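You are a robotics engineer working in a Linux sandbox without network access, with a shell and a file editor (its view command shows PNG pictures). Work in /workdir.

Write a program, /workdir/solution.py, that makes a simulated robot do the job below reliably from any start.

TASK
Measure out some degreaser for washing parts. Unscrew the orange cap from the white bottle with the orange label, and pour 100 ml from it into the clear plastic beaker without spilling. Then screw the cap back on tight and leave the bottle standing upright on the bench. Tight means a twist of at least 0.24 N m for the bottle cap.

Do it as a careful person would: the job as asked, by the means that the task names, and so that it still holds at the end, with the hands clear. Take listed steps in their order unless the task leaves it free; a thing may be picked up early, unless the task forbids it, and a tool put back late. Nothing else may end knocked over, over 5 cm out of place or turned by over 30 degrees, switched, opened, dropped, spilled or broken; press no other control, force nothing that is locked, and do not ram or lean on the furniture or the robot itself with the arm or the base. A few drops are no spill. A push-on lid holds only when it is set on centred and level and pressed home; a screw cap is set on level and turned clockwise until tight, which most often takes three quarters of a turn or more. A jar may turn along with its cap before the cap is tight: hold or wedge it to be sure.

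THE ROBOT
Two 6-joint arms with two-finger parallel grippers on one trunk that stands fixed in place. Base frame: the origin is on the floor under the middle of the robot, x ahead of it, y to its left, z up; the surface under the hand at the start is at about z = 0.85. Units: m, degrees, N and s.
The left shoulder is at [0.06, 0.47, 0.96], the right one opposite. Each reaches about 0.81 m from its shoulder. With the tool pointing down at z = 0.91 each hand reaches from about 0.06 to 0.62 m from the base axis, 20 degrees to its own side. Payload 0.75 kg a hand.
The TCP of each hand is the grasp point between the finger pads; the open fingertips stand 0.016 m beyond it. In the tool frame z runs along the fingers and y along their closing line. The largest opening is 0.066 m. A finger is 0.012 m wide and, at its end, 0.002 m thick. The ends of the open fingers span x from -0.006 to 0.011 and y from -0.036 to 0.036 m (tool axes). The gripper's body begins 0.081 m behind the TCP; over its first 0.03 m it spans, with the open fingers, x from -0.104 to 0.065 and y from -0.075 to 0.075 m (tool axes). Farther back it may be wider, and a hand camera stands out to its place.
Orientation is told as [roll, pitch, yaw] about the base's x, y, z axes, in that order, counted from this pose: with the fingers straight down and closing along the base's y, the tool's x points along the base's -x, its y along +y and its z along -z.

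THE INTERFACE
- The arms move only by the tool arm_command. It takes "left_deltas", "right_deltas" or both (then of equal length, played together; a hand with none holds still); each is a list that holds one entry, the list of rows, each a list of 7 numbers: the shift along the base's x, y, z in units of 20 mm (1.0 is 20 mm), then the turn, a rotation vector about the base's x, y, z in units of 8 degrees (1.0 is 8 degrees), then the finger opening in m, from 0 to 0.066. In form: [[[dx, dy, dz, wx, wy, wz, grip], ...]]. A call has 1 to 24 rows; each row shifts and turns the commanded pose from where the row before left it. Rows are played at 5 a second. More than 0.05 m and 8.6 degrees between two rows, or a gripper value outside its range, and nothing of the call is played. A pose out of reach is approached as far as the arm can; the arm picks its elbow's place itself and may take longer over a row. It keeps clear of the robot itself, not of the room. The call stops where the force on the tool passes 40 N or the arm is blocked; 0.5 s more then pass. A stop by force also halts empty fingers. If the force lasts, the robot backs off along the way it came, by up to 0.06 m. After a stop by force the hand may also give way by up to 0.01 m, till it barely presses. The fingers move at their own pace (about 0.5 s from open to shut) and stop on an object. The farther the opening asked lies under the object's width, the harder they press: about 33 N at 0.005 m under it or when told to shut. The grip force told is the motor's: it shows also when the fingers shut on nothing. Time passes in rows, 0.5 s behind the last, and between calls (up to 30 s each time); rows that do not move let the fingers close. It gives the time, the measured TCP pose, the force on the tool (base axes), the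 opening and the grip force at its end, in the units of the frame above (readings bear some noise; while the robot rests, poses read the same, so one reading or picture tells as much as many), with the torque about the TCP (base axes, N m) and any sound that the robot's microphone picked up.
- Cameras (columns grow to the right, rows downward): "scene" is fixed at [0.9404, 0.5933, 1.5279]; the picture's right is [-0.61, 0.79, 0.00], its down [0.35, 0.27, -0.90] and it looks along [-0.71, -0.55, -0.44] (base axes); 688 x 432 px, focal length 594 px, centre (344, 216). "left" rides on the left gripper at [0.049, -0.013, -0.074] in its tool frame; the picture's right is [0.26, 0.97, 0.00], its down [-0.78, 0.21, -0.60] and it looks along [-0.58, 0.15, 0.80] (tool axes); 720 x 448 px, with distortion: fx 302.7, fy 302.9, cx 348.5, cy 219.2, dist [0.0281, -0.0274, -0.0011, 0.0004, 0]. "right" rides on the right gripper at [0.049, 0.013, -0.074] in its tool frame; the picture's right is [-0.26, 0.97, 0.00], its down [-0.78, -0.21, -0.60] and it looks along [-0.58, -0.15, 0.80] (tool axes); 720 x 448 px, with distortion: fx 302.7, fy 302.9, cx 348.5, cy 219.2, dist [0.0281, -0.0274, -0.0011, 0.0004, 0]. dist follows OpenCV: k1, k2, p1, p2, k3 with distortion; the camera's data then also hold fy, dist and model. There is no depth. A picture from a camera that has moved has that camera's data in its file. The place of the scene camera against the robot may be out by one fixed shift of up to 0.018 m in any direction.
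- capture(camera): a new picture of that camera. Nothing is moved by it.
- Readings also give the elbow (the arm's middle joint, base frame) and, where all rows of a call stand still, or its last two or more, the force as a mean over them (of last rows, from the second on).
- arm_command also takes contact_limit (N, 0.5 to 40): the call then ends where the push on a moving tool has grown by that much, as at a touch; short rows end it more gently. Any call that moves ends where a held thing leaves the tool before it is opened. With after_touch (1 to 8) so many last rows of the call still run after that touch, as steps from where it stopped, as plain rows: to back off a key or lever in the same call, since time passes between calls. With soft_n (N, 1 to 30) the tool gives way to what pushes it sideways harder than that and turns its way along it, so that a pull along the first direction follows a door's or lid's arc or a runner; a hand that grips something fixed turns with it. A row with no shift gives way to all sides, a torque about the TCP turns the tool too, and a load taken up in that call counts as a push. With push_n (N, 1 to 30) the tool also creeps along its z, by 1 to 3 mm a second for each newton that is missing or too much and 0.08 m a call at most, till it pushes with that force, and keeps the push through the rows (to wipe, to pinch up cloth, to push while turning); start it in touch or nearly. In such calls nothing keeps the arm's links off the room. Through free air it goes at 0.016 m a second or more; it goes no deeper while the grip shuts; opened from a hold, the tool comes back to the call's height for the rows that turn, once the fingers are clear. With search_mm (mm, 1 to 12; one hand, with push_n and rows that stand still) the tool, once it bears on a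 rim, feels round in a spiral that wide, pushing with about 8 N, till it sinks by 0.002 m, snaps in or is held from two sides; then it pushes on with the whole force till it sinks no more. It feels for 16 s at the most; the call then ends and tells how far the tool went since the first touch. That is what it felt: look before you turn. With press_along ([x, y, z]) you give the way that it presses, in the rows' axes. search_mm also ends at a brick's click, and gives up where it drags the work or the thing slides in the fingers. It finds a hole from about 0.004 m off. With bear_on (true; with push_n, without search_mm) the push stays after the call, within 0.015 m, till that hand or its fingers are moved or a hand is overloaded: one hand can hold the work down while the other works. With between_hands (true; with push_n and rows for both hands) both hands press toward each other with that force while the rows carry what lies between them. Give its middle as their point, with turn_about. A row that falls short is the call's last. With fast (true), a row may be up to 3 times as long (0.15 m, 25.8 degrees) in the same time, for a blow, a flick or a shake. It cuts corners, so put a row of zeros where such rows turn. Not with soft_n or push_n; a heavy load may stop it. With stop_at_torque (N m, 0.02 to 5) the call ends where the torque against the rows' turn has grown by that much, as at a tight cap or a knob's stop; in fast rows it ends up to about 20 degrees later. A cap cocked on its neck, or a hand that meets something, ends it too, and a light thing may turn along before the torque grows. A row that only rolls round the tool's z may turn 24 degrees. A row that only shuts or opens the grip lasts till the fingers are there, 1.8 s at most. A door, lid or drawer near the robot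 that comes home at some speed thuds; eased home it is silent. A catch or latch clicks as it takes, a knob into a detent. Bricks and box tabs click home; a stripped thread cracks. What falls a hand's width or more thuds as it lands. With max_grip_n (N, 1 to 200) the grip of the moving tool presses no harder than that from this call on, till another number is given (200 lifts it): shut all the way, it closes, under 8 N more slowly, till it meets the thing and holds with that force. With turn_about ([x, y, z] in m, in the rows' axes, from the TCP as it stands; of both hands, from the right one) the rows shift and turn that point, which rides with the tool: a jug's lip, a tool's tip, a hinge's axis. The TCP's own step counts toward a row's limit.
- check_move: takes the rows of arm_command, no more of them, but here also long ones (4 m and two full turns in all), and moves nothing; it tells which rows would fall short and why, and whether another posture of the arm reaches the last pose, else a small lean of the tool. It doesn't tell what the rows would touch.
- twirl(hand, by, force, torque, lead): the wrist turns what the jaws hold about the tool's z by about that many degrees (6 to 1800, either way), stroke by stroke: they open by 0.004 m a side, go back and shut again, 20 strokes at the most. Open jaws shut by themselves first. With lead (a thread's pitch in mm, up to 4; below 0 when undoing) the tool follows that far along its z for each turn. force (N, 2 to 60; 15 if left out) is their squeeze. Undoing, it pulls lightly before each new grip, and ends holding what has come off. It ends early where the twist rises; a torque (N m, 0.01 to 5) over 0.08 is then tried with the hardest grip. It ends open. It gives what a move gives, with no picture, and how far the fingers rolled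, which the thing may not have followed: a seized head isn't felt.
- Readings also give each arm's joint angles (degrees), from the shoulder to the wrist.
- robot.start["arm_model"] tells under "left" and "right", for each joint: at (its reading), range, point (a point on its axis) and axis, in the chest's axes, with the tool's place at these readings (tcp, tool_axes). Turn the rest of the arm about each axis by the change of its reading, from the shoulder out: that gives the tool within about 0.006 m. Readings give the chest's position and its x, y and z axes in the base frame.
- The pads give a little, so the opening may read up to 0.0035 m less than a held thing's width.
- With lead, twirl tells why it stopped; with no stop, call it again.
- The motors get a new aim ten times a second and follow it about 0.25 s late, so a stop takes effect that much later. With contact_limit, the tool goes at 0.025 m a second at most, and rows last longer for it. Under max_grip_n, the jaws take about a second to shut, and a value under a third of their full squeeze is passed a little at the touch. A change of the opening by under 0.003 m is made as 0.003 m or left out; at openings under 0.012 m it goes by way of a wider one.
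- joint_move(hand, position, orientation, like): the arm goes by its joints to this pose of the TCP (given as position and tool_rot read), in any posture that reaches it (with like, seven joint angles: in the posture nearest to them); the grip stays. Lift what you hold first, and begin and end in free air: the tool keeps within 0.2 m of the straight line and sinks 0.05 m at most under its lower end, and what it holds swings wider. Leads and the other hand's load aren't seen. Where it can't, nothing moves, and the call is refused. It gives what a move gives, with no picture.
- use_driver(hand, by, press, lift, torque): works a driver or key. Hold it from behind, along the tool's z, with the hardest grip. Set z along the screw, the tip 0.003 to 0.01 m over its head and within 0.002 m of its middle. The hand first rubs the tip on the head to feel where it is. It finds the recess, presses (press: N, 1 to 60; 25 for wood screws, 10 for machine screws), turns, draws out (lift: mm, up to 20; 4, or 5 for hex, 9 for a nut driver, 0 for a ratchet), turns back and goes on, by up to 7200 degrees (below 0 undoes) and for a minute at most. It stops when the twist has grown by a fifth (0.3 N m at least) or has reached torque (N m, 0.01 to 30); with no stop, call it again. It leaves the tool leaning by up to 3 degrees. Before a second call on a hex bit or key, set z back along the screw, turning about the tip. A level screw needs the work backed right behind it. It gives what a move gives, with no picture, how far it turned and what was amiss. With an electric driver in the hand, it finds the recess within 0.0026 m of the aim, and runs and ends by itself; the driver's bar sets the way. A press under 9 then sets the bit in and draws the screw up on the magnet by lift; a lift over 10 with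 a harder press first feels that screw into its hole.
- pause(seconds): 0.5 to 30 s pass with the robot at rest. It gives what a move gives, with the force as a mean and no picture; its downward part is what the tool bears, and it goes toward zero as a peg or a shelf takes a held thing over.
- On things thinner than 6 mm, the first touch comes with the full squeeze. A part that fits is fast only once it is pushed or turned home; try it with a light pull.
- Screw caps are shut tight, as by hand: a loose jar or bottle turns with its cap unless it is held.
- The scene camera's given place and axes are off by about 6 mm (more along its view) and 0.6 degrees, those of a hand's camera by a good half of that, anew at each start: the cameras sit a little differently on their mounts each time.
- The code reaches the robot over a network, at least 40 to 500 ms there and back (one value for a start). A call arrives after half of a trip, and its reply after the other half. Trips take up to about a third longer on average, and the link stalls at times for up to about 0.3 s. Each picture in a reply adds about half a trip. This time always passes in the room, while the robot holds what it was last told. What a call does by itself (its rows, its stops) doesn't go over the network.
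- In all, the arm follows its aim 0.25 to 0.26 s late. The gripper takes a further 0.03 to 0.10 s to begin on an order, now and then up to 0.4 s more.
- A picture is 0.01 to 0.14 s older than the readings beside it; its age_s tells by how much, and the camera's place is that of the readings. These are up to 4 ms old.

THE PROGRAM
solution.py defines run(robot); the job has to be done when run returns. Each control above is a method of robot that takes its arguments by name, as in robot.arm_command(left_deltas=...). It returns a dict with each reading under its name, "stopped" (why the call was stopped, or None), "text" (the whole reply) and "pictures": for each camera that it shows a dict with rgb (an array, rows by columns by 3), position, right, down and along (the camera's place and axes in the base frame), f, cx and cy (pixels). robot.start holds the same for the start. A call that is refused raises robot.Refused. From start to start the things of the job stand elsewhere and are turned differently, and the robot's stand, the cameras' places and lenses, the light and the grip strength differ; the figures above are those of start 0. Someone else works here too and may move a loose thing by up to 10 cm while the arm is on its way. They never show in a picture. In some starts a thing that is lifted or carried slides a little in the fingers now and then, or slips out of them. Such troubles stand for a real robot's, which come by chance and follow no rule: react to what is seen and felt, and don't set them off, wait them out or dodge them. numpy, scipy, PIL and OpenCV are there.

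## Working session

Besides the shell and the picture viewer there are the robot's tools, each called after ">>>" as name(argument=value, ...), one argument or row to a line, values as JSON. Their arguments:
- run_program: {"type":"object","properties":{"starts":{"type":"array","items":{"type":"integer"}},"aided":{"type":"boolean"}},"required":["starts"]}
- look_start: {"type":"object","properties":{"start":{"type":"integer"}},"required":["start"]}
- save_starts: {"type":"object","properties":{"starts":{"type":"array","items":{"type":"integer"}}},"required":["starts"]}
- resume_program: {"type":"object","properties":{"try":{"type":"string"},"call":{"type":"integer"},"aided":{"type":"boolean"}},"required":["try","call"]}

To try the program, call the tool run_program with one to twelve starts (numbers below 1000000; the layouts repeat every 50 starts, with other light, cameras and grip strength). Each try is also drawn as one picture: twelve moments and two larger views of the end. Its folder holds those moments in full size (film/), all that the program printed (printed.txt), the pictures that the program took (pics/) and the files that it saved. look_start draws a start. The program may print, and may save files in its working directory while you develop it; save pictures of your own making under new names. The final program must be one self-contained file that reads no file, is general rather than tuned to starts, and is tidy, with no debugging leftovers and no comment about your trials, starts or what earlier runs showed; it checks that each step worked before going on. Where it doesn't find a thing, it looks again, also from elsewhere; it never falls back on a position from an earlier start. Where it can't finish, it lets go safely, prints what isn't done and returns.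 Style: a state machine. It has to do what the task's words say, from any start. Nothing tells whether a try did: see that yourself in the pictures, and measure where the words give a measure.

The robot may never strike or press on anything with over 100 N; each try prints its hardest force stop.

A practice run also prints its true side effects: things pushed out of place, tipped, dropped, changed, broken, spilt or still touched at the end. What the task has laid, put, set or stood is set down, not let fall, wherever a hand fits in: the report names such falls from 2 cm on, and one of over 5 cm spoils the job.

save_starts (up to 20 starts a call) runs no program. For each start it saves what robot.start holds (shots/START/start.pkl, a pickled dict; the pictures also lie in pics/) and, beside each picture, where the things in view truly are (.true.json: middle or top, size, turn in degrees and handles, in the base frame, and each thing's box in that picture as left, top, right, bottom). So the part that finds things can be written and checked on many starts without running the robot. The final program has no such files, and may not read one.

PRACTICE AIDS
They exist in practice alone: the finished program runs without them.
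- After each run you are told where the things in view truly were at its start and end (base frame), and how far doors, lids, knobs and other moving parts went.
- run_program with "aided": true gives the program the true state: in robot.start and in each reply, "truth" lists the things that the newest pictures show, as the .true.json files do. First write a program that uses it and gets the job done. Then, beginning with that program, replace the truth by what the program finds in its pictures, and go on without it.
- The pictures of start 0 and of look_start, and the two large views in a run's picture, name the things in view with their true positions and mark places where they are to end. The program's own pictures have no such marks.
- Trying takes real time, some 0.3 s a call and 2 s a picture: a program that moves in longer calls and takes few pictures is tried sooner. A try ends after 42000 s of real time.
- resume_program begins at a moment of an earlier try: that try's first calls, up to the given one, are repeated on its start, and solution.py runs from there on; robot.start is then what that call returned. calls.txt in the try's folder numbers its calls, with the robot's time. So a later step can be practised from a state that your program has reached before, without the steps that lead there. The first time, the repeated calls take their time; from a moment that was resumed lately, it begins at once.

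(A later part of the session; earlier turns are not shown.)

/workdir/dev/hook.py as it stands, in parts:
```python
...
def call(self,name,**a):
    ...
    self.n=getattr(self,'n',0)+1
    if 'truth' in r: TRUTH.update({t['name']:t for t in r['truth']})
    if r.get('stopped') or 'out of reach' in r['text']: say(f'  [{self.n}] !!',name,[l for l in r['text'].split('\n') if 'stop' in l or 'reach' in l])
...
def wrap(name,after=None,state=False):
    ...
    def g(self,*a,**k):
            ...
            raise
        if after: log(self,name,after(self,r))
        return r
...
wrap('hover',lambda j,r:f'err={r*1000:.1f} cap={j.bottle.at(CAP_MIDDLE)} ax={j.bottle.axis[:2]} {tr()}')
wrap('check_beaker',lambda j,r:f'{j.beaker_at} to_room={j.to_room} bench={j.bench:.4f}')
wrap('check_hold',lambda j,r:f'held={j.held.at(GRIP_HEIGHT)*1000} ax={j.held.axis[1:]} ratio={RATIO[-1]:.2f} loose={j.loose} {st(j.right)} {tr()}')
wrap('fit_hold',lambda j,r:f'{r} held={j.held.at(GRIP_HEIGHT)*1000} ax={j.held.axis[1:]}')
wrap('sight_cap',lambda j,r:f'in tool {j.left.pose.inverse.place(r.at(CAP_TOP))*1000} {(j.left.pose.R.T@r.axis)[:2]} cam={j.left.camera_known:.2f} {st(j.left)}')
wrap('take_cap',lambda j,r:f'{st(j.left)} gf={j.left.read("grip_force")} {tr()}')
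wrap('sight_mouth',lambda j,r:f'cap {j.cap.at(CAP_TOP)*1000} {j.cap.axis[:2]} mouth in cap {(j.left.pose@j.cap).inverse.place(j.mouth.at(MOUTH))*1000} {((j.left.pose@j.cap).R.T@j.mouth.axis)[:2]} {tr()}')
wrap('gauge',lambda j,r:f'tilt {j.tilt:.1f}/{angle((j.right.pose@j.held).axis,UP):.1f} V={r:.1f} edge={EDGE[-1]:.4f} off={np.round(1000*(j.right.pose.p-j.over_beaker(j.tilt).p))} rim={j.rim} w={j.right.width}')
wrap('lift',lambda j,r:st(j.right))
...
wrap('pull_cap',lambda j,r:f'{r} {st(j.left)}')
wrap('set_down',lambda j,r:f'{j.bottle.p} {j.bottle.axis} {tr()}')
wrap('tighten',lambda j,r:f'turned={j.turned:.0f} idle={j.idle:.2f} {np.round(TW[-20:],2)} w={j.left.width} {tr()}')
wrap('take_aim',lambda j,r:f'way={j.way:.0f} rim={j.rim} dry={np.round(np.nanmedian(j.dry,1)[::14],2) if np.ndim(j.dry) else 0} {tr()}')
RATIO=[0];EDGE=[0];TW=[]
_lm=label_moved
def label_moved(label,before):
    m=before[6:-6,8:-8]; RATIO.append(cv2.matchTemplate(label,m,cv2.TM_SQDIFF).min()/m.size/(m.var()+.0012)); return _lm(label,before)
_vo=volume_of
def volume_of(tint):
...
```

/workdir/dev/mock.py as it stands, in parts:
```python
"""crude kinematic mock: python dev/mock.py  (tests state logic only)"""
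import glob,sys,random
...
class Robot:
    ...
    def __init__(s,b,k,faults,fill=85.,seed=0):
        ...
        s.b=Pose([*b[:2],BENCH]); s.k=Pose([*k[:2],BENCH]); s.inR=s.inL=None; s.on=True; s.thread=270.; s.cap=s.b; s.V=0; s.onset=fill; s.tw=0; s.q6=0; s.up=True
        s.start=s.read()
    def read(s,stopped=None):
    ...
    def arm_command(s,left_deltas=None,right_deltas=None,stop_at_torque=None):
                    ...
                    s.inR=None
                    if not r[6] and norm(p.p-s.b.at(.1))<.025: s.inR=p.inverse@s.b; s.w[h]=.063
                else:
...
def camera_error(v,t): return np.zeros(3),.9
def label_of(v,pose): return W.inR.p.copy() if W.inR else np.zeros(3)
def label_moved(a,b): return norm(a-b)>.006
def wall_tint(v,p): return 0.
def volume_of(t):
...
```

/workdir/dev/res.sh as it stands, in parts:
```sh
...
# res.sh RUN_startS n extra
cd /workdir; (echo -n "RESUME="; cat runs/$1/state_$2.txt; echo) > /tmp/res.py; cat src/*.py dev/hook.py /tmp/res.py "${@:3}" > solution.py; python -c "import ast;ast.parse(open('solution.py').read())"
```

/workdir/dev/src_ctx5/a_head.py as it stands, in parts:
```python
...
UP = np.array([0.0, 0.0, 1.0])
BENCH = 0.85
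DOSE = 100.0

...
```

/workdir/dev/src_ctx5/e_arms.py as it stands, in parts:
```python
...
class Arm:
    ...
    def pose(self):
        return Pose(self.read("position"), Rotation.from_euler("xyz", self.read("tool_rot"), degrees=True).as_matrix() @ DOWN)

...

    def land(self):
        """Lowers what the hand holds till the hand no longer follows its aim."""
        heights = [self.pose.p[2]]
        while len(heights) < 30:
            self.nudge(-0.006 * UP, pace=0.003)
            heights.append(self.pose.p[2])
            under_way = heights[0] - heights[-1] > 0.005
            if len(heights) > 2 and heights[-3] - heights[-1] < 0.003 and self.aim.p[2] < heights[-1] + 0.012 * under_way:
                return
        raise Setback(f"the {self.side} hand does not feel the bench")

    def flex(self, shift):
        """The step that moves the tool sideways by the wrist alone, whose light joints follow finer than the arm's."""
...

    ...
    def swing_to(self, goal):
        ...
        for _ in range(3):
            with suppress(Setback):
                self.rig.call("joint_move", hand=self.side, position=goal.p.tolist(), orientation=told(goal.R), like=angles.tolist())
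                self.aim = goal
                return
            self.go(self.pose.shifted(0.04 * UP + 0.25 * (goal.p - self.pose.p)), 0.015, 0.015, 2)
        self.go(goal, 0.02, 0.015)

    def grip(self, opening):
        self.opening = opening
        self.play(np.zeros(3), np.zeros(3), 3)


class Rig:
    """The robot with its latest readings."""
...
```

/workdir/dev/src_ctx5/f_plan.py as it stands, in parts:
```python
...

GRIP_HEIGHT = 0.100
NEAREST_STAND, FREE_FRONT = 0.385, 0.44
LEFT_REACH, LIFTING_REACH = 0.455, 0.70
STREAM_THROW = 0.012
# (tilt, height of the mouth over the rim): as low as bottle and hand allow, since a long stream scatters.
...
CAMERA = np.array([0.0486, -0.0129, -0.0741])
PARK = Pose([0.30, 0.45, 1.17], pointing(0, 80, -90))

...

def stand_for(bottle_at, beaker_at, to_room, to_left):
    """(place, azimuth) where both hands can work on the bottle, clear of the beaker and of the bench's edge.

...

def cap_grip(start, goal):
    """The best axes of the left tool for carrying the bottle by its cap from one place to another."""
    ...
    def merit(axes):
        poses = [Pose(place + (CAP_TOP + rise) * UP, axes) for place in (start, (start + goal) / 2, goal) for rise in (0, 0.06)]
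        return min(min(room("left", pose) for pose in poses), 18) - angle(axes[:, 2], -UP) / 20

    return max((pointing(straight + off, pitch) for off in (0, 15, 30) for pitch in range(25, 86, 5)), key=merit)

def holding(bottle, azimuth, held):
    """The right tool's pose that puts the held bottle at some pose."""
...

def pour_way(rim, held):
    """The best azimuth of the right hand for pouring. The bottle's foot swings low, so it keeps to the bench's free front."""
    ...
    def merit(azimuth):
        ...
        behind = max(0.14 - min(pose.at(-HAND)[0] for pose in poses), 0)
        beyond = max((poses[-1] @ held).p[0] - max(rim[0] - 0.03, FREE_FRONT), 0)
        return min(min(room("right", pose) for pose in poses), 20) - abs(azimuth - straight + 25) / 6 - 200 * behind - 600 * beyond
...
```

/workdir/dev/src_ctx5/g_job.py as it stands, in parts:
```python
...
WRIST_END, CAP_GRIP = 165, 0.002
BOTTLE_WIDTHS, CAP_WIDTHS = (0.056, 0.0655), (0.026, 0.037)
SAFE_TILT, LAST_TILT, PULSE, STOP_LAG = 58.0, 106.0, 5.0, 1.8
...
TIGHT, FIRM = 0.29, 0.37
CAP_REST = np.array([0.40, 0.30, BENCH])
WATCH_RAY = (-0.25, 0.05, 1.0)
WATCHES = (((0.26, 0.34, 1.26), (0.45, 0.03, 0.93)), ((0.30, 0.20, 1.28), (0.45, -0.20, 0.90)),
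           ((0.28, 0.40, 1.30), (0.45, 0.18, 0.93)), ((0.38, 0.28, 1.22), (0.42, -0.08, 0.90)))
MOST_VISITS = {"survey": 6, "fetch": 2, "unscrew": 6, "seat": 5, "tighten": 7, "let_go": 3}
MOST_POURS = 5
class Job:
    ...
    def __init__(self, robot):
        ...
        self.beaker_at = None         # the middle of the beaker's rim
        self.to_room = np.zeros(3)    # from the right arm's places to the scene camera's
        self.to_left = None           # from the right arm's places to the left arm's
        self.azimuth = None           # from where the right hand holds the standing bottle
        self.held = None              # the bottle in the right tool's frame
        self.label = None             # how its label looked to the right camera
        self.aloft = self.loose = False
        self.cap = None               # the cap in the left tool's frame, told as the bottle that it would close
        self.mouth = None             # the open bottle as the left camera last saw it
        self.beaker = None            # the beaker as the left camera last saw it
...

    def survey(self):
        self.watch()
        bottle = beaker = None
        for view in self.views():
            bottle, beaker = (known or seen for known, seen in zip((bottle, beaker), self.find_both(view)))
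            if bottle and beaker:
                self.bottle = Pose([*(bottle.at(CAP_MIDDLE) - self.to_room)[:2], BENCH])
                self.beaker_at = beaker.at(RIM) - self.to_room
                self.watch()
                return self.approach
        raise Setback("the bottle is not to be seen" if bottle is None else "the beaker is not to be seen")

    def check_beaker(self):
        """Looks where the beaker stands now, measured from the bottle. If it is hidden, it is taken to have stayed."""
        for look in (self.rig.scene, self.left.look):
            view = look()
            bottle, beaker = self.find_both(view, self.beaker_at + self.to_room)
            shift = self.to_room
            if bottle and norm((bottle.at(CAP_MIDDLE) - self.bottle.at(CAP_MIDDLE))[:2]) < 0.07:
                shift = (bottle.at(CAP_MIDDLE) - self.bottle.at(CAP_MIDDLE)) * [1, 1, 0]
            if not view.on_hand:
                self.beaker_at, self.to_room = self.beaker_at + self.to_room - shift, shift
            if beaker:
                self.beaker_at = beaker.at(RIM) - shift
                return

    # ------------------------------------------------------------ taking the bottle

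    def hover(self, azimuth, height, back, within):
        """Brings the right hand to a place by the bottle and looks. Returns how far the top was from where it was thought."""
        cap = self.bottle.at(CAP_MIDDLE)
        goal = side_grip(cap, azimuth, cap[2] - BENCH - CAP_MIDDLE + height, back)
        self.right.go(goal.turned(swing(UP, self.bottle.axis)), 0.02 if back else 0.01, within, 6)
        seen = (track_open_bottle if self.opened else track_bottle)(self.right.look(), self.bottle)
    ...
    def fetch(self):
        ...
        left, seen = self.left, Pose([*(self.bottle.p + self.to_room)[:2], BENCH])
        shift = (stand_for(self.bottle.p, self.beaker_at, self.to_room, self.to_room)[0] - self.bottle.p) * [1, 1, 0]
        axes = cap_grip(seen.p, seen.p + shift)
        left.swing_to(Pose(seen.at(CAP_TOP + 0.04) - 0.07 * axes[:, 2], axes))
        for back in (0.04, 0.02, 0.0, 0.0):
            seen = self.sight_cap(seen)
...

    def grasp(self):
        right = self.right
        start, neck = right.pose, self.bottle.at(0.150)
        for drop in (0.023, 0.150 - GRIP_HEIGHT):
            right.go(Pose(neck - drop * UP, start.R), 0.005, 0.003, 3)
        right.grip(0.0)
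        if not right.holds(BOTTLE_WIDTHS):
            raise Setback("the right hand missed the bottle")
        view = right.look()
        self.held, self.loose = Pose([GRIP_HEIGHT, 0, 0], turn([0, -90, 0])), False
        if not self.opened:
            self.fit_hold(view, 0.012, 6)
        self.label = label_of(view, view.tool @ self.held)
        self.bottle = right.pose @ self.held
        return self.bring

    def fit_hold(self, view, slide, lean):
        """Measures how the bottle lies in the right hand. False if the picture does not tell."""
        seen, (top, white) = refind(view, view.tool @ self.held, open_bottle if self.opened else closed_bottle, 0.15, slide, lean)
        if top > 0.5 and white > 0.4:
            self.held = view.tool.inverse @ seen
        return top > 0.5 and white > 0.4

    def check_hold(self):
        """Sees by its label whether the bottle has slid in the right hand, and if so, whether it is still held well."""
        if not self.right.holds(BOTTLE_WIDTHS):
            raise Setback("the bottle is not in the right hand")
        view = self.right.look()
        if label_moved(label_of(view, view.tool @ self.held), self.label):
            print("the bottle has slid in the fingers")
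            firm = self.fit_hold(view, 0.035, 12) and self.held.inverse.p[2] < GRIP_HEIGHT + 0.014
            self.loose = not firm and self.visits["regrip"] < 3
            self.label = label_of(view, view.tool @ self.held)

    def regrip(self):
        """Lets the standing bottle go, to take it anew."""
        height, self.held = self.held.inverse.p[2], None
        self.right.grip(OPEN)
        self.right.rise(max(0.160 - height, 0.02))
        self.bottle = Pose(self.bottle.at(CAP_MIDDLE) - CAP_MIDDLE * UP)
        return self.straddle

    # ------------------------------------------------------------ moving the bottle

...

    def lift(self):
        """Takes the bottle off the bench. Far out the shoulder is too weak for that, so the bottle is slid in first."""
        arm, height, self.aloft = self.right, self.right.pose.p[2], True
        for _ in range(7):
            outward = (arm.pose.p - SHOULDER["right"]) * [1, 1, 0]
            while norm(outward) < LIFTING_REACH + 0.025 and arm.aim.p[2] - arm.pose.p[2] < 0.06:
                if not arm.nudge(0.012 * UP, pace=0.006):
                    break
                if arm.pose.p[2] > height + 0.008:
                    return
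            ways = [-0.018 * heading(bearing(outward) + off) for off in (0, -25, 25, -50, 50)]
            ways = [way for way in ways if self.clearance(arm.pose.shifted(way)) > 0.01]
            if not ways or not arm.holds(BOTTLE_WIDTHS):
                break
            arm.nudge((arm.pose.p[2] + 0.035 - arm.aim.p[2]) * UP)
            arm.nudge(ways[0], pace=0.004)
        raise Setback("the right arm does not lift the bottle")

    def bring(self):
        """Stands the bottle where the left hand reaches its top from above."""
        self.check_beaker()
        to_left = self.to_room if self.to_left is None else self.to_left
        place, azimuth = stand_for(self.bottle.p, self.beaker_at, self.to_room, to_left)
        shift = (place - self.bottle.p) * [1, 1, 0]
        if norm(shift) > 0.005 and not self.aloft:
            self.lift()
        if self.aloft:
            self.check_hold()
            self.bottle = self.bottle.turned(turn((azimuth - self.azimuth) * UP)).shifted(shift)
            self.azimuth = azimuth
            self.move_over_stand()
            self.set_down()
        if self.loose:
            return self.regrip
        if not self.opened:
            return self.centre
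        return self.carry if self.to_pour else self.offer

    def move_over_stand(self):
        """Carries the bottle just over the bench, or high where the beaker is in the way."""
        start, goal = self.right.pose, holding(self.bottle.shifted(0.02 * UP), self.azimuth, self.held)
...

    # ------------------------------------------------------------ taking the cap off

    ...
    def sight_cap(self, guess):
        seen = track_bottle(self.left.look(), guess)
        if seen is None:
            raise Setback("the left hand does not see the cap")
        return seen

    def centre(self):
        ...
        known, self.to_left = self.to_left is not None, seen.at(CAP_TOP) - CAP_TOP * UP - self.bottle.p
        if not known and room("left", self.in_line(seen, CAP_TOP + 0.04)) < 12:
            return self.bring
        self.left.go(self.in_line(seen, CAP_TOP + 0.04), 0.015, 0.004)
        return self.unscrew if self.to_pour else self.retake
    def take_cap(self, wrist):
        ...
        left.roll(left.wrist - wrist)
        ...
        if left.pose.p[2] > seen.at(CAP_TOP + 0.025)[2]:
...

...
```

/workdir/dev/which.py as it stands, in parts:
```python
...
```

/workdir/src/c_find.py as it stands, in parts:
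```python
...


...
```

```bash
cd /workdir; python - <<'E'
import json
for s in(19,20): print(json.load(open(f'shots/{s}/pics/000_scene.json'))['position'])
def sub(f,pairs):
    s=open(f).read()
    for a,b in pairs:
        assert s.count(a)==1,(f,a,s.count(a))
        s=s.replace(a,b)
    open(f,'w').write(s)
def between(f,a,b,new):
    s=open(f).read(); i=s.index(a); j=s.index(b,i); open(f,'w').write(s[:i]+new+s[j:])

sub('src/c_find.py',[('''            best, found = step.max(), float(gaps[step.argmax() + 3])
    return found
''','''            best, found = step.max(), float(gaps[step.argmax() + 3])
    behind, _, above = (view.eye - foot.p) * [-1, 1, 1]
    return found and found - BENCH_FACE * max(behind - found, 0) / above
''')])
sub('src/a_head.py',[('BENCH = 0.85\n','BENCH, BENCH_FACE = 0.85, 0.03\n')])

# ---- arms
between('src/e_arms.py','    def land(self):','    def flex','''    def land(self):
        """Lowers what the hand holds, without turning it, till the hand no longer follows its aim."""
        heights, axes = [self.pose.p[2]], self.pose.R
        while len(heights) < 30:
            self.nudge(-0.006 * UP, 0.6 * turn_of(axes @ self.pose.R.T), 0.003)
            heights.append(self.pose.p[2])
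            lead = 0.012 if heights[0] - heights[-1] > 0.005 else -0.016
            if len(heights) > 2 and heights[-3] - heights[-1] < 0.003 and self.aim.p[2] < heights[-1] + lead:
                return
        raise Setback(f"the {self.side} hand does not feel the bench")

''')

# ---- plan
sub('src/f_plan.py',[('''GRIP_HEIGHT = 0.100
NEAREST_STAND, FREE_FRONT = 0.385, 0.44
LEFT_REACH, LIFTING_REACH = 0.455, 0.70
''','''GRIP_HEIGHT = 0.090
LEAST_GAP, SAFE_GAP, FREE_FRONT = 0.048, 0.085, 0.2  # from the bench's front edge
LEFT_REACH, LIFTING_REACH, LIFTING_ELBOW = 0.455, 0.70, 74
'''),('PARK = Pose([0.30, 0.45, 1.17], pointing(0, 80, -90))','PARK = Pose([0.42, 0.43, 1.16], pointing(0, 80, -90))'),
('''def pour_way(rim, held):''','''def pour_way(rim, held, edge):'''),
('max(rim[0] - 0.03, FREE_FRONT)','max(rim[0] - 0.03, edge + FREE_FRONT)'),
('''def holding(bottle''','''def grip_at(height):
    """The bottle in the right tool's frame, when held at some height over its foot."""
    return Pose([height, 0, 0], turn([0, -90, 0]))


def holding(bottle''')])
between('src/f_plan.py','def stand_for','def cap_grip','''def strain(tool):
    """How hard it is for the right arm to lift the bottle at some pose; over 1 it may stall."""
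    angles = joints_for("right", tool)
    elbow = 0 if angles is None else angles[3]
    return max((norm((tool.p - SHOULDER["right"])[:2]) - LIFTING_REACH) / 0.027, (LIFTING_ELBOW - elbow) / 10, 0)


def stand_for(bottle_at, beaker_at, edge, to_left):
    """(place, azimuth) where both hands can work on the bottle, clear of the beaker and of the bench's edge.

    Places are as the right arm reads them; 'to_left' takes them to the left arm's.
    """
    grid = [(x, y) for x in edge + np.arange(LEAST_GAP + 0.006, FREE_FRONT, 0.01) for y in np.arange(0.04, 0.27, 0.01)]
    options = []
    for x, y in [bottle_at[:2]] + grid:
        place = np.array([x, y, BENCH])
        stretch = norm((place + to_left - SHOULDER["left"])[:2]) - LEFT_REACH
        way = berth(place, beaker_at) if -0.07 < stretch < 0.035 and x > edge + LEAST_GAP else None
        if way and norm((place - beaker_at)[:2]) > 0.12:
            distance = norm((place - bottle_at)[:2])
            risk = 70 * max(stretch, 0) + 1.6 * strain(side_grip(place, way[1])) ** 1.5 + 40 * max(edge + SAFE_GAP - x, 0)
            options.append((way[0] + 5 * distance + (distance > 0) + risk, len(options), place, way[1]))
    if not options:
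        raise Setback("no place is free where both hands reach the bottle")
    return min(options)[2:]


''')
sub('src/f_plan.py',[('''for rise in (0, 0.06)]
        return''','''for rise in (0, 0.06)]
        poses.append(before_cap(Pose(start), axes))
        return'''),('''def cap_grip(start''','''def before_cap(bottle, axes):
    """The left tool's pose from which its camera sees the cap between the open fingers."""
    return Pose(bottle.at(CAP_TOP) + axes @ [0.02, 0, -0.08], axes)


def cap_grip(start''')])

# ---- job
f='src/g_job.py'
sub(f,[('BOTTLE_WIDTHS, CAP_WIDTHS = (0.056, 0.0655), (0.026, 0.037)','BODY_WIDTHS, BOTTLE_WIDTHS, CAP_WIDTHS = (0.056, 0.0655), (0.022, 0.0655), (0.026, 0.037)'),
('CAP_REST = np.array([0.40, 0.30, BENCH])\n',''),
('{"survey": 6, "fetch": 2,','{"survey": 6, "fetch": 2, "straddle": 8, "regrip": 6,'),
('''        self.to_room = np.zeros(3) ''','''        self.edge = None              # the x of the bench's front edge
        self.to_room = np.zeros(3) '''),
('''        self.label = None             # how its label looked to the right camera
        self.aloft = self.loose = False
''','''        self.aloft = False
'''),
('self.mouth = None             # the open bottle as the left camera last saw it','self.mouth = None             # the bottle as the left camera last saw it'),
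])
between(f,'    def survey(self):','    # ------------------------------------------------------------ taking the bottle','''    def survey(self):
        self.watch()
        bottle = beaker = gap = None
        for view in self.views():
            seen, seen_beaker = self.find_both(view)
            bottle, beaker, gap = bottle or seen, beaker or seen_beaker, gap or seen and edge_gap(view, seen)
            if bottle and beaker and gap:
                self.bottle = Pose([*(bottle.at(CAP_MIDDLE) - self.to_room)[:2], BENCH])
                self.beaker_at, self.edge = beaker.at(RIM) - self.to_room, self.bottle.p[0] - gap
                self.watch()
                return self.approach
        missing = "the bottle" if bottle is None else "the beaker" if beaker is None else "the bench's edge"
        raise Setback(f"{missing} is not to be seen")

    def look_round(self):
        """Looks where the beaker and the bench's edge are, measured from the bottle. What is hidden is taken to have stayed."""
        measured = False
        for look in (self.rig.scene, self.left.look):
            view = look()
            bottle, beaker = self.find_both(view, self.beaker_at + self.to_room)
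            shift = self.to_room
            if bottle and norm((bottle.at(CAP_MIDDLE) - self.bottle.at(CAP_MIDDLE))[:2]) < 0.07:
                shift, gap = (bottle.at(CAP_MIDDLE) - self.bottle.at(CAP_MIDDLE)) * [1, 1, 0], edge_gap(view, bottle)
                if gap and not measured and abs(self.bottle.p[0] - gap - self.edge) < 0.05:
                    self.edge, measured = self.bottle.p[0] - gap, True
            if not view.on_hand:
                self.beaker_at, self.to_room = self.beaker_at + self.to_room - shift, shift
            if beaker:
                self.beaker_at = beaker.at(RIM) - shift
                if measured or self.opened or self.aloft:
                    return

''')
s=open(f).read().replace('check_beaker','look_round').replace('pour_way(self.rim, self.held)','pour_way(self.rim, self.held, self.edge)'); open(f,'w').write(s)
sub(f,[('stand_for(self.bottle.p, self.beaker_at, self.to_room, self.to_room)','stand_for(self.bottle.p, self.beaker_at, self.edge, self.to_room)'),
('''        left.swing_to(Pose(seen.at(CAP_TOP + 0.04) - 0.07 * axes[:, 2], axes))
''','''        left.swing_to(before_cap(seen, axes))
''')])
between(f,'    def grasp(self):','    # ------------------------------------------------------------ moving the bottle','''    def grasp(self):
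        right = self.right
        start, neck = right.pose, self.bottle.at(0.150)
        for drop in (0.023, 0.150 - GRIP_HEIGHT):
            right.go(Pose(neck - drop * UP, start.R), 0.005, 0.003, 3)
        return self.shut_right()

    def regrip(self):
        """The bottle has slid down in the fingers. Now that it stands they open and follow it; the bench bears their rubbing."""
        right, drop = self.right, self.held.p[0] - GRIP_HEIGHT - 0.003
        print("the bottle has slid in the fingers")
        right.grip(OPEN)
        right.go(right.pose.shifted(-drop * UP), 0.005, 0.003, 3)
        return self.shut_right()

    def shut_right(self):
        self.right.grip(0.0)
        if not self.right.holds(BODY_WIDTHS):
            raise Setback("the right hand missed the bottle")
        self.note_standing()
        return self.bring

    def note_standing(self):
        """Takes the bottle to stand on the bench between the right fingers."""
        pose, floor = self.right.pose, self.bottle.p[2]
        self.aloft, self.held = False, grip_at(pose.p[2] - floor)
        self.bottle = Pose([*(pose @ self.held).p[:2], floor], self.bottle.R)

    def check_hold(self):
        """Whether the right fingers are still on the bottle's body. Up on its shoulder, their opening tells how high."""
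        if not self.right.holds(BOTTLE_WIDTHS):
            raise Setback("the bottle is not in the right hand")
        if not self.right.holds(BODY_WIDTHS):
            self.held = grip_at(np.interp(self.right.width, (0.030, BODY_WIDTHS[0]), (0.168, 0.140)))
        return self.right.holds(BODY_WIDTHS)

    def need_hold(self):
        if not self.check_hold():
            raise Setback("the bottle has slid down to its neck")

''')
between(f,'    def lift(self):','    # ------------------------------------------------------------ taking the cap off','''    def lift(self):
        """Takes the bottle off the bench. Far out the shoulder is too weak for that, so the bottle is slid in first."""
        arm, height, self.aloft = self.right, self.right.pose.p[2], True
        for _ in range(7):
            inward = bearing(SHOULDER["right"] - arm.pose.p)
            ways = [0.016 * heading(inward + off) for off in (0, 25, -25, 50, -50)]
            ways = [way for way in ways if self.clearance(arm.pose.shifted(way)) > 0.01
                    and (way[0] > -0.003 or arm.pose.p[0] + way[0] > self.edge + LEAST_GAP)]
            while (strain(arm.pose) < 1 or not ways) and arm.aim.p[2] - arm.pose.p[2] < 0.06:
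                if not arm.nudge(0.012 * UP, pace=0.006):
                    break
                if arm.pose.p[2] > height + 0.008:
                    return
            self.need_hold()
            if not ways:
                break
            arm.nudge((arm.pose.p[2] + 0.03 - arm.aim.p[2]) * UP)
            arm.nudge(ways[0], pace=0.004)
        raise Setback("the right arm does not lift the bottle")

    def haul(self, goal, pace):
        """Carries the bottle through free air. The stretched arm's friction may read as a push, so a stop is not final."""
        for _ in range(3):
            with suppress(Setback):
                return self.right.go(goal, pace, 0.008, 3)
            self.check_hold()
            pace = 0.006
        self.right.go(goal, pace, 0.008, 3)

    def bring(self):
        """Stands the bottle where the left hand reaches its top from above."""
        self.look_round()
        to_left = self.to_room if self.to_left is None else self.to_left
        place, azimuth = stand_for(self.bottle.p, self.beaker_at, self.edge, to_left)
        well_inside = self.bottle.p[0] > self.edge + LEAST_GAP - 0.008
        if self.stood and well_inside and norm((place - self.bottle.p)[:2]) < 0.045 and berth(self.bottle.p, self.beaker_at):
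            place, azimuth = self.bottle.p, self.azimuth
        shift = (place - self.bottle.p) * [1, 1, 0]
        if norm(shift) > 0.005 and not self.aloft:
            self.lift()
        if self.aloft:
            self.bottle = self.bottle.turned(turn((azimuth - self.azimuth) * UP)).shifted(shift)
            self.azimuth = azimuth
            self.set_down()
            return self.regrip if self.held.p[0] > GRIP_HEIGHT + 0.02 else self.bring
        if not self.opened:
            return self.centre
        return self.carry if self.to_pour else self.offer

    def set_down(self):
        """Carries the bottle to its stand, just over the bench or high where the beaker is in the way, and lands it."""
        self.check_hold()
        start, low = self.right.pose, holding(self.bottle.shifted(0.02 * UP), self.azimuth, self.held)
        if start.p[2] > low.p[2] + 0.04 or min(map(self.clearance, between(start, low, 8))) < 0.012:
            high = low.shifted((RIM + 0.02) * UP)
            self.haul(start.shifted(max(high.p[2] - start.p[2], 0) * UP), 0.01)
            self.haul(high, 0.015)
            self.haul(low.shifted(0.025 * UP), 0.008)
        else:
            self.haul(low, 0.015)
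        self.right.land()
        self.check_hold()
        self.note_standing()
        self.stood = True

''')
sub(f,[('''        self.aloft = False
        self.cap = None''','''        self.aloft = self.stood = False  # whether it is off the bench, and whether it has been brought to a stand
        self.cap = None'''),
('''        seen = track_bottle(self.left.look(), guess)
        if seen is None:
            raise Setback("the left hand does not see the cap")
        return seen
''','''        """The capped bottle as the left camera sees it. A loose cap sits too high to fit with the bottle, and is taken alone."""
        view = self.left.look()
        seen = track_bottle(view, guess)
        if seen is None:
            seen, (sure,) = refind(view, guess, loose_cap, CAP_MIDDLE, 0.01, 1.0)
            if sure < 0.55:
                raise Setback("the left hand does not see the cap")
        self.mouth = seen
        return seen
'''),
('''        if not known and room("left", self.in_line(seen, CAP_TOP + 0.04)) < 12:
            return''','''        if not known and room("left", self.in_line(seen, CAP_TOP + 0.04)) < 12:
            self.stood = False
            return'''),
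('''        seen = self.sight_cap(Pose(self.bottle.p + self.to_left))
        if left.pose.p[2] >''','''        seen = self.sight_cap(self.mouth)
        if left.pose.p[2] >'''),
('''        self.lift()
        self.check_hold()
        if not self.loose:
            start = self.right.pose
            inward = -0.03 * unit(start.p - SHOULDER["right"])
            self.right.go(Pose([*(start.p + inward)[:2], self.over_beaker(0, 0.03).p[2]], start.R), 0.01, 0.008)
            self.check_hold()
        if self.loose:
            return self.bring
        self.right.go(self.over_beaker(0, 0.03), 0.015, 0.008)
''','''        self.lift()
        start, goal = self.right.pose, self.over_beaker(0, 0.035)
        self.haul(Pose([*(start.p - 0.015 * unit(start.p - SHOULDER["right"]))[:2], goal.p[2]], start.R), 0.01)
        self.need_hold()
        self.haul(goal, 0.015)
'''),
('''        self.check_hold()
        if self.loose:
            return self.put_back
        for slides in ((0.06, 0.025), (0.015, 0.04)):
            view = self.past_cap()
            if self.sight_beaker(view, 0.015):
                return self.follow_beaker
            if not self.sight_spout(view, *slides):
                raise Setback("the left hand does not see the bottle's mouth")
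            self.right.go(self.over_beaker(self.tilt), 0.008, 0.004)
''','''        self.need_hold()
        sightings, still = 0, 0.015
        for elevation in (30, 42, 26, 36):
            view = self.past_cap()
            if self.sight_beaker(view, still):
                return self.follow_beaker
            if self.sight_spout(view, *((0.015, 0.04) if sightings else (0.06, 0.025))):
                self.right.go(self.over_beaker(self.tilt), 0.008, 0.004)
                sightings, still = sightings + 1, 0.015
                if sightings == 2:
                    break
            else:
                self.left.go(lookout(self.beaker.at(0.075), 0.35, elevation), 0.012, 0.006)
                still = 0.03
        if not sightings:
            raise Setback("the left hand does not see the bottle's mouth")
'''),
('''        if not self.right.holds(BOTTLE_WIDTHS):
            raise Setback("the bottle is not in the right hand")
        if self.sight_beaker(view, 0.012):''','''        self.need_hold()
        if self.sight_beaker(view, 0.012):'''),
('''        self.right.go(self.over_beaker(0, 0.03), 0.012, 0.008)
        return self.take_aim''','''        self.haul(self.over_beaker(0, 0.035), 0.012)
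        return self.take_aim'''),
('''self.held, self.aloft, self.tilt = None, False, 0.0''','''self.held, self.aloft, self.stood, self.tilt = None, False, False, 0.0'''),
('''        if self.held:
            return self.put_back
''','''        if self.held:
            return self.put_back if right.opening == 0 else self.shut_right
'''),
('''        if self.held and not right.holds(BOTTLE_WIDTHS):''','''        if self.held and right.opening == 0 and not right.holds(BOTTLE_WIDTHS):'''),
('''        left, azimuth = self.left, bearing(CAP_REST - SHOULDER["left"])
''','''        left, rest = self.left, np.array([self.edge + 0.1, 0.33, BENCH])
        azimuth = bearing(rest - SHOULDER["left"])
'''),('Pose(CAP_REST + 0.2 * UP','Pose(rest + 0.2 * UP'),('Pose(CAP_REST + 0.06 * UP','Pose(rest + 0.06 * UP'),
('''                self.move_over_stand()
                self.right.land()
                self.aloft = False
''','''                self.set_down()
'''),
('''        with suppress(Setback):
            self.free_left()
            self.left.swing_to(PARK)
        with suppress(Setback):
            if self.bottle and not self.aloft:
                self.withdraw_right()
''','''        with suppress(Setback):
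            if self.held and not self.aloft:
                if self.opened or not self.left.holds(CAP_WIDTHS):
                    self.right.grip(OPEN)
                else:
                    self.raise_right(0.138)
        with suppress(Setback):
            self.free_left()
            self.left.swing_to(PARK)
        with suppress(Setback):
            if self.bottle and not self.held:
                self.withdraw_right()
'''),
])
E
grep -n "loose\b\|label" src/*.py
```

```text
[-0.3039, 0.3559, 1.5651]
[-0.1874, 0.7829, 1.5778]
src/b_view.py:72:        """High on the cap, ring and label; nil or less on the bench, on white and on black."""
src/g_job.py:308:        """The capped bottle as the left camera sees it. A loose cap sits too high to fit with the bottle, and is taken alone."""
```

```bash
cd /workdir; cat > dev/ed.py <<'E'
def sub(f,pairs):
    s=open(f).read()
    for a,b in pairs:
        assert s.count(a)==1,(f,a,s.count(a))
        s=s.replace(a,b)
    open(f,'w').write(s)
def between(f,a,b,new):
    s=open(f).read(); i=s.index(a); j=s.index(b,i); open(f,'w').write(s[:i]+new+s[j:])
E
python - <<'E'
exec(open('dev/ed.py').read())
f='src/g_job.py'
sub(f,[('''        well_inside = self.bottle.p[0] > self.edge + LEAST_GAP - 0.008
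        if self.stood and well_inside and norm((place - self.bottle.p)[:2]) < 0.045 and berth(self.bottle.p, self.beaker_at):
''','''        inside = self.bottle.p[0] > self.edge + LEAST_GAP - 0.006
        if self.stood and inside and self.clearance(holding(self.bottle, self.azimuth, self.held)) > 0.003:
'''),
('''        self.held = None
        self.right.grip(OPEN)
        self.right.rise(self.bottle.p[2] + height - self.right.pose.p[2])
''','''        self.right.grip(OPEN)
        self.right.rise(self.bottle.p[2] + height - self.right.pose.p[2])
        self.held = None
'''),('"regrip": 6,','"regrip": 6, "bring": 24,'),
('''                self.beaker_at, self.edge = beaker.at(RIM) - self.to_room, self.bottle.p[0] - gap
''','''                self.beaker_at, self.edge, self.stood = beaker.at(RIM) - self.to_room, self.bottle.p[0] - gap, False
''')])
sub('dev/mock.py',[('''def label_of(v,pose): return W.inR.p.copy() if W.inR else np.zeros(3)
def label_moved(a,b): return norm(a-b)>.006
''','''def edge_gap(v,foot): return None if blind() else foot.p[0]-W.edge
'''),("s.start=s.read()","s.start=s.read(); s.edge=min(b[0],k[0])-.09"),("s.b.at(.1))<.025","s.b.at(.09))<.025")])
E
cat > /tmp/p.py <<'E'
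import glob,time
for _f in sorted(glob.glob('/workdir/src/*.py')): exec(open(_f).read())
exec(open('dev/util.py').read())
EDGE=dict(zip(range(30),[29,24,29,34,24,29,24,34,24,34,29,29,24,34,29,29,29,29,24,24,24,29,39,24,29,34,34,29,34,34]))
for s in range(30):
    T=truth(s); b=np.array([*T['degreaser bottle']['centre'][:2],BENCH]); k=np.array([*T['wash beaker']['centre'][:2],BENCH+RIM]); e=EDGE[s]/100
    t=time.time(); p,az=stand_for(b,k,e,np.zeros(3)); t=time.time()-t; w=berth(b,k); g=side_grip(p,az)
    way=pour_way(k,grip_at(GRIP_HEIGHT),e); foot=(tipped(spout(k,way,100),way,100,grip_at(GRIP_HEIGHT))@grip_at(GRIP_HEIGHT)).p
    print(s,e,b[:2],k[:2],'grasp strain %.1f'%strain(side_grip(b,w[1])) if w else 'FETCH','| stand',p[:2].round(3),'gap %.3f left %.3f az %.0f strain %.2f q4 %.0f'%(p[0]-e,norm((p-SHOULDER['left'])[:2]),az,strain(g),joints_for('right',g)[3]),'| way %.0f foot'%way,foot[:2].round(2),'%.1fs'%t)
for gh in(.1,.09):
    print(gh,[(t,round(1000*gap_to(np.zeros(3),tipped(spout(np.array([0,0,BENCH+RIM]),0,t),0,t,grip_at(gh)).place(HAND_SHAPE)))) for t in(0,20,40,50,58,66,70,75,82,90,100)])
E
python /tmp/p.py; python dev/mock.py
```

```text
0 0.29 [ 0.462 -0.044] [ 0.512 -0.183] grasp strain 0.0 | stand [0.384 0.15 ] gap 0.094 left 0.455 az 54 strain 0.00 q4 79 | way -8 foot [ 0.49 -0.38] 1.3s
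1 0.24 [0.439 0.112] [ 0.409 -0.107] grasp strain 0.0 | stand [0.384 0.15 ] gap 0.144 left 0.455 az 54 strain 0.00 q4 79 | way 8 foot [ 0.44 -0.3 ] 1.7s
2 0.29 [0.408 0.056] [ 0.473 -0.075] grasp strain 0.0 | stand [0.384 0.15 ] gap 0.094 left 0.455 az 54 strain 0.00 q4 79 | way 4 foot [ 0.49 -0.27] 1.3s
3 0.34 [0.497 0.041] [ 0.523 -0.265] grasp strain 0.0 | stand [0.394 0.16 ] gap 0.054 left 0.456 az 54 strain 0.48 q4 74 | way -2 foot [ 0.52 -0.46] 0.7s
4 0.24 [0.351 0.096] [ 0.319 -0.14 ] grasp strain 0.0 | stand [0.334 0.12 ] gap 0.094 left 0.444 az 57 strain 0.00 q4 94 | way 26 foot [ 0.41 -0.32] 1.7s
5 0.29 [0.38  0.169] [0.361 0.015] grasp strain 2.1 | stand [0.354 0.17 ] gap 0.064 left 0.420 az 33 strain 1.11 q4 63 | way 32 foot [ 0.47 -0.15] 1.3s
6 0.24 [0.463 0.   ] [ 0.361 -0.236] grasp strain 0.0 | stand [0.344 0.12 ] gap 0.104 left 0.451 az 56 strain 0.00 q4 93 | way 24 foot [ 0.44 -0.42] 1.6s
7 0.34 [0.476 0.086] [ 0.541 -0.056] grasp strain 0.0 | stand [0.394 0.16 ] gap 0.054 left 0.456 az 54 strain 0.48 q4 74 | way -1 foot [ 0.54 -0.25] 0.6s
8 0.24 [ 0.487 -0.032] [ 0.399 -0.227] grasp strain 0.0 | stand [0.344 0.12 ] gap 0.104 left 0.451 az 56 strain 0.00 q4 93 | way 10 foot [ 0.43 -0.42] 1.6s
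9 0.34 [0.425 0.138] [ 0.539 -0.21 ] grasp strain 0.3 | stand [0.394 0.16 ] gap 0.054 left 0.456 az 54 strain 0.48 q4 74 | way -2 foot [ 0.53 -0.41] 0.6s
10 0.29 [0.469 0.051] [ 0.487 -0.203] grasp strain 0.0 | stand [0.384 0.15 ] gap 0.094 left 0.455 az 54 strain 0.00 q4 79 | way 0 foot [ 0.49 -0.4 ] 1.2s
11 0.29 [0.469 0.12 ] [ 0.463 -0.146] grasp strain 0.7 | stand [0.384 0.15 ] gap 0.094 left 0.455 az 54 strain 0.00 q4 79 | way 7 foot [ 0.49 -0.34] 1.2s
12 0.24 [0.367 0.067] [ 0.457 -0.153] grasp strain 0.0 | stand [0.334 0.11 ] gap 0.094 left 0.452 az 57 strain 0.00 q4 97 | way -5 foot [ 0.44 -0.35] 1.6s
13 0.34 [0.549 0.072] [ 0.447 -0.133] grasp strain 1.2 | stand [0.394 0.16 ] gap 0.054 left 0.456 az 54 strain 0.48 q4 74 | way 15 foot [ 0.5  -0.32] 0.6s
14 0.29 [0.461 0.126] [ 0.499 -0.142] grasp strain 0.7 | stand [0.384 0.15 ] gap 0.094 left 0.455 az 54 strain 0.00 q4 79 | way -3 foot [ 0.49 -0.34] 1.2s
15 0.29 [0.458 0.063] [ 0.537 -0.127] grasp strain 0.0 | stand [0.384 0.15 ] gap 0.094 left 0.455 az 54 strain 0.00 q4 79 | way -10 foot [ 0.5  -0.32] 1.2s
16 0.29 [0.405 0.064] [ 0.334 -0.157] grasp strain 0.0 | stand [0.384 0.15 ] gap 0.094 left 0.455 az 54 strain 0.00 q4 79 | way 23 foot [ 0.41 -0.34] 1.2s
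17 0.29 [0.396 0.041] [ 0.408 -0.119] grasp strain 0.0 | stand [0.384 0.15 ] gap 0.094 left 0.455 az 54 strain 0.00 q4 79 | way 19 foot [ 0.47 -0.31] 1.2s
18 0.24 [ 0.398 -0.019] [ 0.367 -0.28 ] grasp strain 0.0 | stand [0.334 0.11 ] gap 0.094 left 0.452 az 57 strain 0.00 q4 97 | way 22 foot [ 0.44 -0.46] 1.6s
19 0.24 [0.384 0.208] [ 0.347 -0.159] grasp strain 1.9 | stand [0.364 0.16 ] gap 0.124 left 0.434 az 56 strain 0.00 q4 79 | way 21 foot [ 0.42 -0.34] 1.6s
20 0.24 [0.495 0.096] [ 0.424 -0.251] grasp strain 0.5 | stand [0.384 0.15 ] gap 0.144 left 0.455 az 54 strain 0.00 q4 79 | way 3 foot [ 0.43 -0.45] 1.6s
21 0.29 [0.39  0.014] [ 0.501 -0.259] grasp strain 0.0 | stand [0.384 0.15 ] gap 0.094 left 0.455 az 54 strain 0.00 q4 79 | way -4 foot [ 0.49 -0.46] 1.2s
22 0.39 [0.526 0.085] [ 0.496 -0.203] grasp strain 0.9 | stand [0.444 0.17 ] gap 0.054 left 0.487 az 51 strain 1.72 q4 61 | way 5 foot [ 0.51 -0.4 ] 0.2s
23 0.24 [0.416 0.073] [ 0.435 -0.185] grasp strain 0.0 | stand [0.354 0.13 ] gap 0.114 left 0.449 az 56 strain 0.00 q4 89 | way 1 foot [ 0.44 -0.38] 1.6s
24 0.29 [0.415 0.135] [ 0.341 -0.096] grasp strain 0.1 | stand [0.374 0.15 ] gap 0.084 left 0.448 az 51 strain 0.00 q4 80 | way 27 foot [ 0.43 -0.27] 1.2s
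25 0.34 [0.456 0.132] [ 0.457 -0.162] grasp strain 0.8 | stand [0.394 0.16 ] gap 0.054 left 0.456 az 54 strain 0.48 q4 74 | way 12 foot [ 0.5  -0.35] 0.6s
26 0.34 [0.442 0.093] [ 0.577 -0.163] grasp strain 0.0 | stand [0.394 0.16 ] gap 0.054 left 0.456 az 54 strain 0.48 q4 74 | way -9 foot [ 0.55 -0.36] 0.6s
27 0.29 [0.441 0.167] [ 0.452 -0.043] grasp strain 1.6 | stand [0.384 0.15 ] gap 0.094 left 0.455 az 54 strain 0.00 q4 79 | way 9 foot [ 0.48 -0.24] 1.2s
28 0.34 [0.495 0.157] [ 0.419 -0.214] grasp strain 2.3 | stand [0.394 0.16 ] gap 0.054 left 0.456 az 54 strain 0.48 q4 74 | way 9 foot [ 0.45 -0.41] 0.6s
29 0.34 [0.436 0.18 ] [ 0.441 -0.032] grasp strain 1.9 | stand [0.394 0.16 ] gap 0.054 left 0.456 az 50 strain 0.48 q4 73 | way 23 foot [ 0.52 -0.21] 0.7s
0.1 [(0, 69), (20, 64), (40, 46), (50, 39), (58, 33), (66, 20), (70, 25), (75, 31), (82, 29), (90, 28), (100, 28)]
0.09 [(0, 60), (20, 58), (40, 42), (50, 40), (58, 33), (66, 28), (70, 34), (75, 32), (82, 28), (90, 28), (100, 29)]
none; V=104 th=281 t=273 n=0; V=100 th=281 t=261 n=0; V=104 th=281 t=277 n=0; V=103 th=281 t=290 n=0
slide; V=104 th=281 t=273 n=1; V=100 th=281 t=258 n=0; V=104 th=281 t=275 n=0; V=103 th=281 t=290 n=0
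drop; V=104 th=281 t=290 n=2; V=100 th=281 t=277 n=2; V=101 th=281 t=308 n=2; V=103 th=281 t=290 n=0
capdrop; V=60 th=0 t=183 n=2 FAIL pour: the cap is not in the left hand | the cap has slipped from the left hand | Not done: the dose is not poured (about 0 ml are in the beak; V=0 th=0 t=131 n=2 FAIL take_aim: the cap is not in the left hand | the cap has slipped from the left hand | Not done: the dose is not poured (about 0 ml are in the beak; V=0 th=0 t=140 n=2 FAIL take_aim: the cap is not in the left hand | the cap has slipped from the left hand | Not done: the dose is not poured (about 0 ml are in the beak; V=103 th=281 t=290 n=0
move; V=101 th=281 t=276 n=0; V=100 th=281 t=347 n=1; V=104 th=281 t=277 n=0; V=103 th=281 t=290 n=0
blind; V=101 th=281 t=373 n=1; V=99 th=281 t=433 n=2; V=100 th=281 t=361 n=1; V=102 th=281 t=286 n=0
stop; V=102 th=281 t=382 n=1; V=98 th=281 t=289 n=2; V=104 th=281 t=277 n=0; V=100 th=281 t=376 n=1
refuse; V=104 th=281 t=277 n=0; V=101 th=281 t=278 n=0; V=102 th=281 t=281 n=0; V=98 th=281 t=293 n=0
fetch; V=0 th=270 t=31 n=2 FAIL fetch: no place is free where both hands reach the bottle | fetch: no place is free where both hands reach the bottle | Not done: the dose is not poured (about 0 ml are in the beak; V=101 th=281 t=295 n=0; V=101 th=281 t=306 n=0; V=98 th=281 t=305 n=0<string>:714: RuntimeWarning: invalid value encountered in divide
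```

```bash
cd /workdir; cat src/*.py | sed -n 714p; python - <<'E'
exec(open('dev/ed.py').read())
sub('src/f_plan.py',[('+ 40 * max(edge + SAFE_GAP - x, 0)','+ 3 * max((edge + SAFE_GAP - x) / 0.04, 0) ** 2'),('0.048, 0.085, 0.2 ','0.048, 0.09, 0.18 ')])
s=open('dev/hook.py').read()
import re
s=s.replace("wrap('check_beaker',lambda j,r:f'{j.beaker_at} to_room={j.to_room} bench={j.bench:.4f}')","wrap('look_round',lambda j,r:f'{j.beaker_at} to_room={j.to_room} bench={j.bench:.4f} edge={j.edge:.3f} gap={j.bottle.p[0]-j.edge:.3f} {tr()}')")
s=re.sub(r"wrap\('check_hold'.*\nwrap\('fit_hold'.*\n","wrap('note_standing',lambda j,r:f'held={j.held.p[0]*1000:.1f} b={j.bottle.p} {st(j.right)} {tr()}')\nwrap('haul',lambda j,r:st(j.right))\nwrap('sight_spout',lambda j,r:f'{r} sup={np.round(SUP[-1],2)} pic={PICS[0]}' if not r or j.tilt<60 else '')\n",s)
s=re.sub(r"_lm=label_moved\n.*\n.*\n","SUP=[0]\n_rf=refind\ndef refind(*a,**k):\n    r=_rf(*a,**k); SUP.append(r[1]); return r\n",s)
s=s.replace("        if after: log(self,name,after(self,r))","        if after and after(self,r): log(self,name,after(self,r))")
s=s.replace("    if 'truth' in r:","    if name=='capture': PICS[0]+=1\n    if 'truth' in r:")
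s=s.replace("wrap('set_down',lambda j,r:f'{j.bottle.p} {j.bottle.axis} {tr()}')\n","")
s=s.replace("cam={j.left.camera_known:.2f}","cam={j.left.camera_known:.2f} sup={np.round(SUP[-1],2)}")
s=s.replace("V={r:.1f}","V={r:.1f} sup={np.round(SUP[-1],2)} cap={np.round(j.cap.at(CAP_TOP)*1000,1)}")
open('dev/hook.py','w').write(s)
s=open('dev/which.py').read()
s=s.replace("j.rig.call('pause',seconds=6); j.rig.scene(); log(j,'dumped',st(R),tr())","j.rig.call('pause',seconds=2); R.grip(OPEN); j.rig.call('pause',seconds=20); j.rig.scene(); log(j,'dumped',st(R),tr())")
open('dev/which.py','w').write(s)
E
cat > dev/e12.py <<'E'
def run(robot):
    global DOSE
    j=job_for(robot); s=which(); say('start',s)
    if s in(0,1,4,6,7,9,14,15): DOSE=95.
    if s in(13,):
        cw=j.choose_way
        def once(): cw(); del j.choose_way; return False
        j.choose_way=once
    j.run()
    if DOSE<100 and j.dosed:
        try: dump(j)
        except Setback as e: builtins.print('dump failed',e)
E
python /tmp/p.py | cut -c1-150 | sed -n '4p;6p;8p;23p;30p'; grep -n "PICS\|SUP" dev/hook.py | cut -c1-120; head -12 runs/041_start5/calls.txt | cut -c1-200
```

```text
        return self.follow([(np.divide(shift, count), np.divide(spin, count))] * count, **options)
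3 0.34 [0.497 0.041] [ 0.523 -0.265] grasp strain 0.0 | stand [0.414 0.14 ] gap 0.074 left 0.484 az 52 strain 0.20 q4 77 | way -2 foot [ 0.52 -0.46] 0
5 0.29 [0.38  0.169] [0.361 0.015] grasp strain 2.1 | stand [0.364 0.17 ] gap 0.074 left 0.427 az 33 strain 1.29 q4 61 | way 32 foot [ 0.47 -0.15] 1.2
7 0.34 [0.476 0.086] [ 0.541 -0.056] grasp strain 0.0 | stand [0.414 0.14 ] gap 0.074 left 0.484 az 52 strain 0.20 q4 77 | way -7 foot [ 0.52 -0.25] 0
22 0.39 [0.526 0.085] [ 0.496 -0.203] grasp strain 0.9 | stand [0.444 0.17 ] gap 0.054 left 0.487 az 51 strain 1.72 q4 61 | way 5 foot [ 0.51 -0.4 ] 0
29 0.34 [0.436 0.18 ] [ 0.441 -0.032] grasp strain 1.9 | stand [0.404 0.16 ] gap 0.064 left 0.463 az 45 strain 0.66 q4 70 | way 23 foot [ 0.52 -0.21] 
9:TRUTH={}; PICS=[0]; HEARD=set()
15:    if name=='capture': PICS[0]+=1
69:wrap('sight_spout',lambda j,r:f'{r} sup={np.round(SUP[-1],2)} pic={PICS[0]}' if not r or j.tilt<60 else '')
70:wrap('sight_cap',lambda j,r:f'in tool {j.left.pose.inverse.place(r.at(CAP_TOP))*1000} {(j.left.pose.R.T@r.axis)[:2]} 
73:wrap('gauge',lambda j,r:f'tilt {j.tilt:.1f}/{angle((j.right.pose@j.held).axis,UP):.1f} V={r:.1f} sup={np.round(SUP[-1
80:SUP=[0]
83:    r=_rf(*a,**k); SUP.append(r[1]); return r
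1 1.8 s joint_move
2 2.2 s capture
3 6.6 s joint_move
4 9.0 s arm_command
5 10.5 s arm_command
6 11.6 s arm_command
7 12.9 s pause
8 13.3 s capture
9 14.3 s capture
10 17.3 s arm_command
11 18.3 s arm_command
12 19.7 s pause
```

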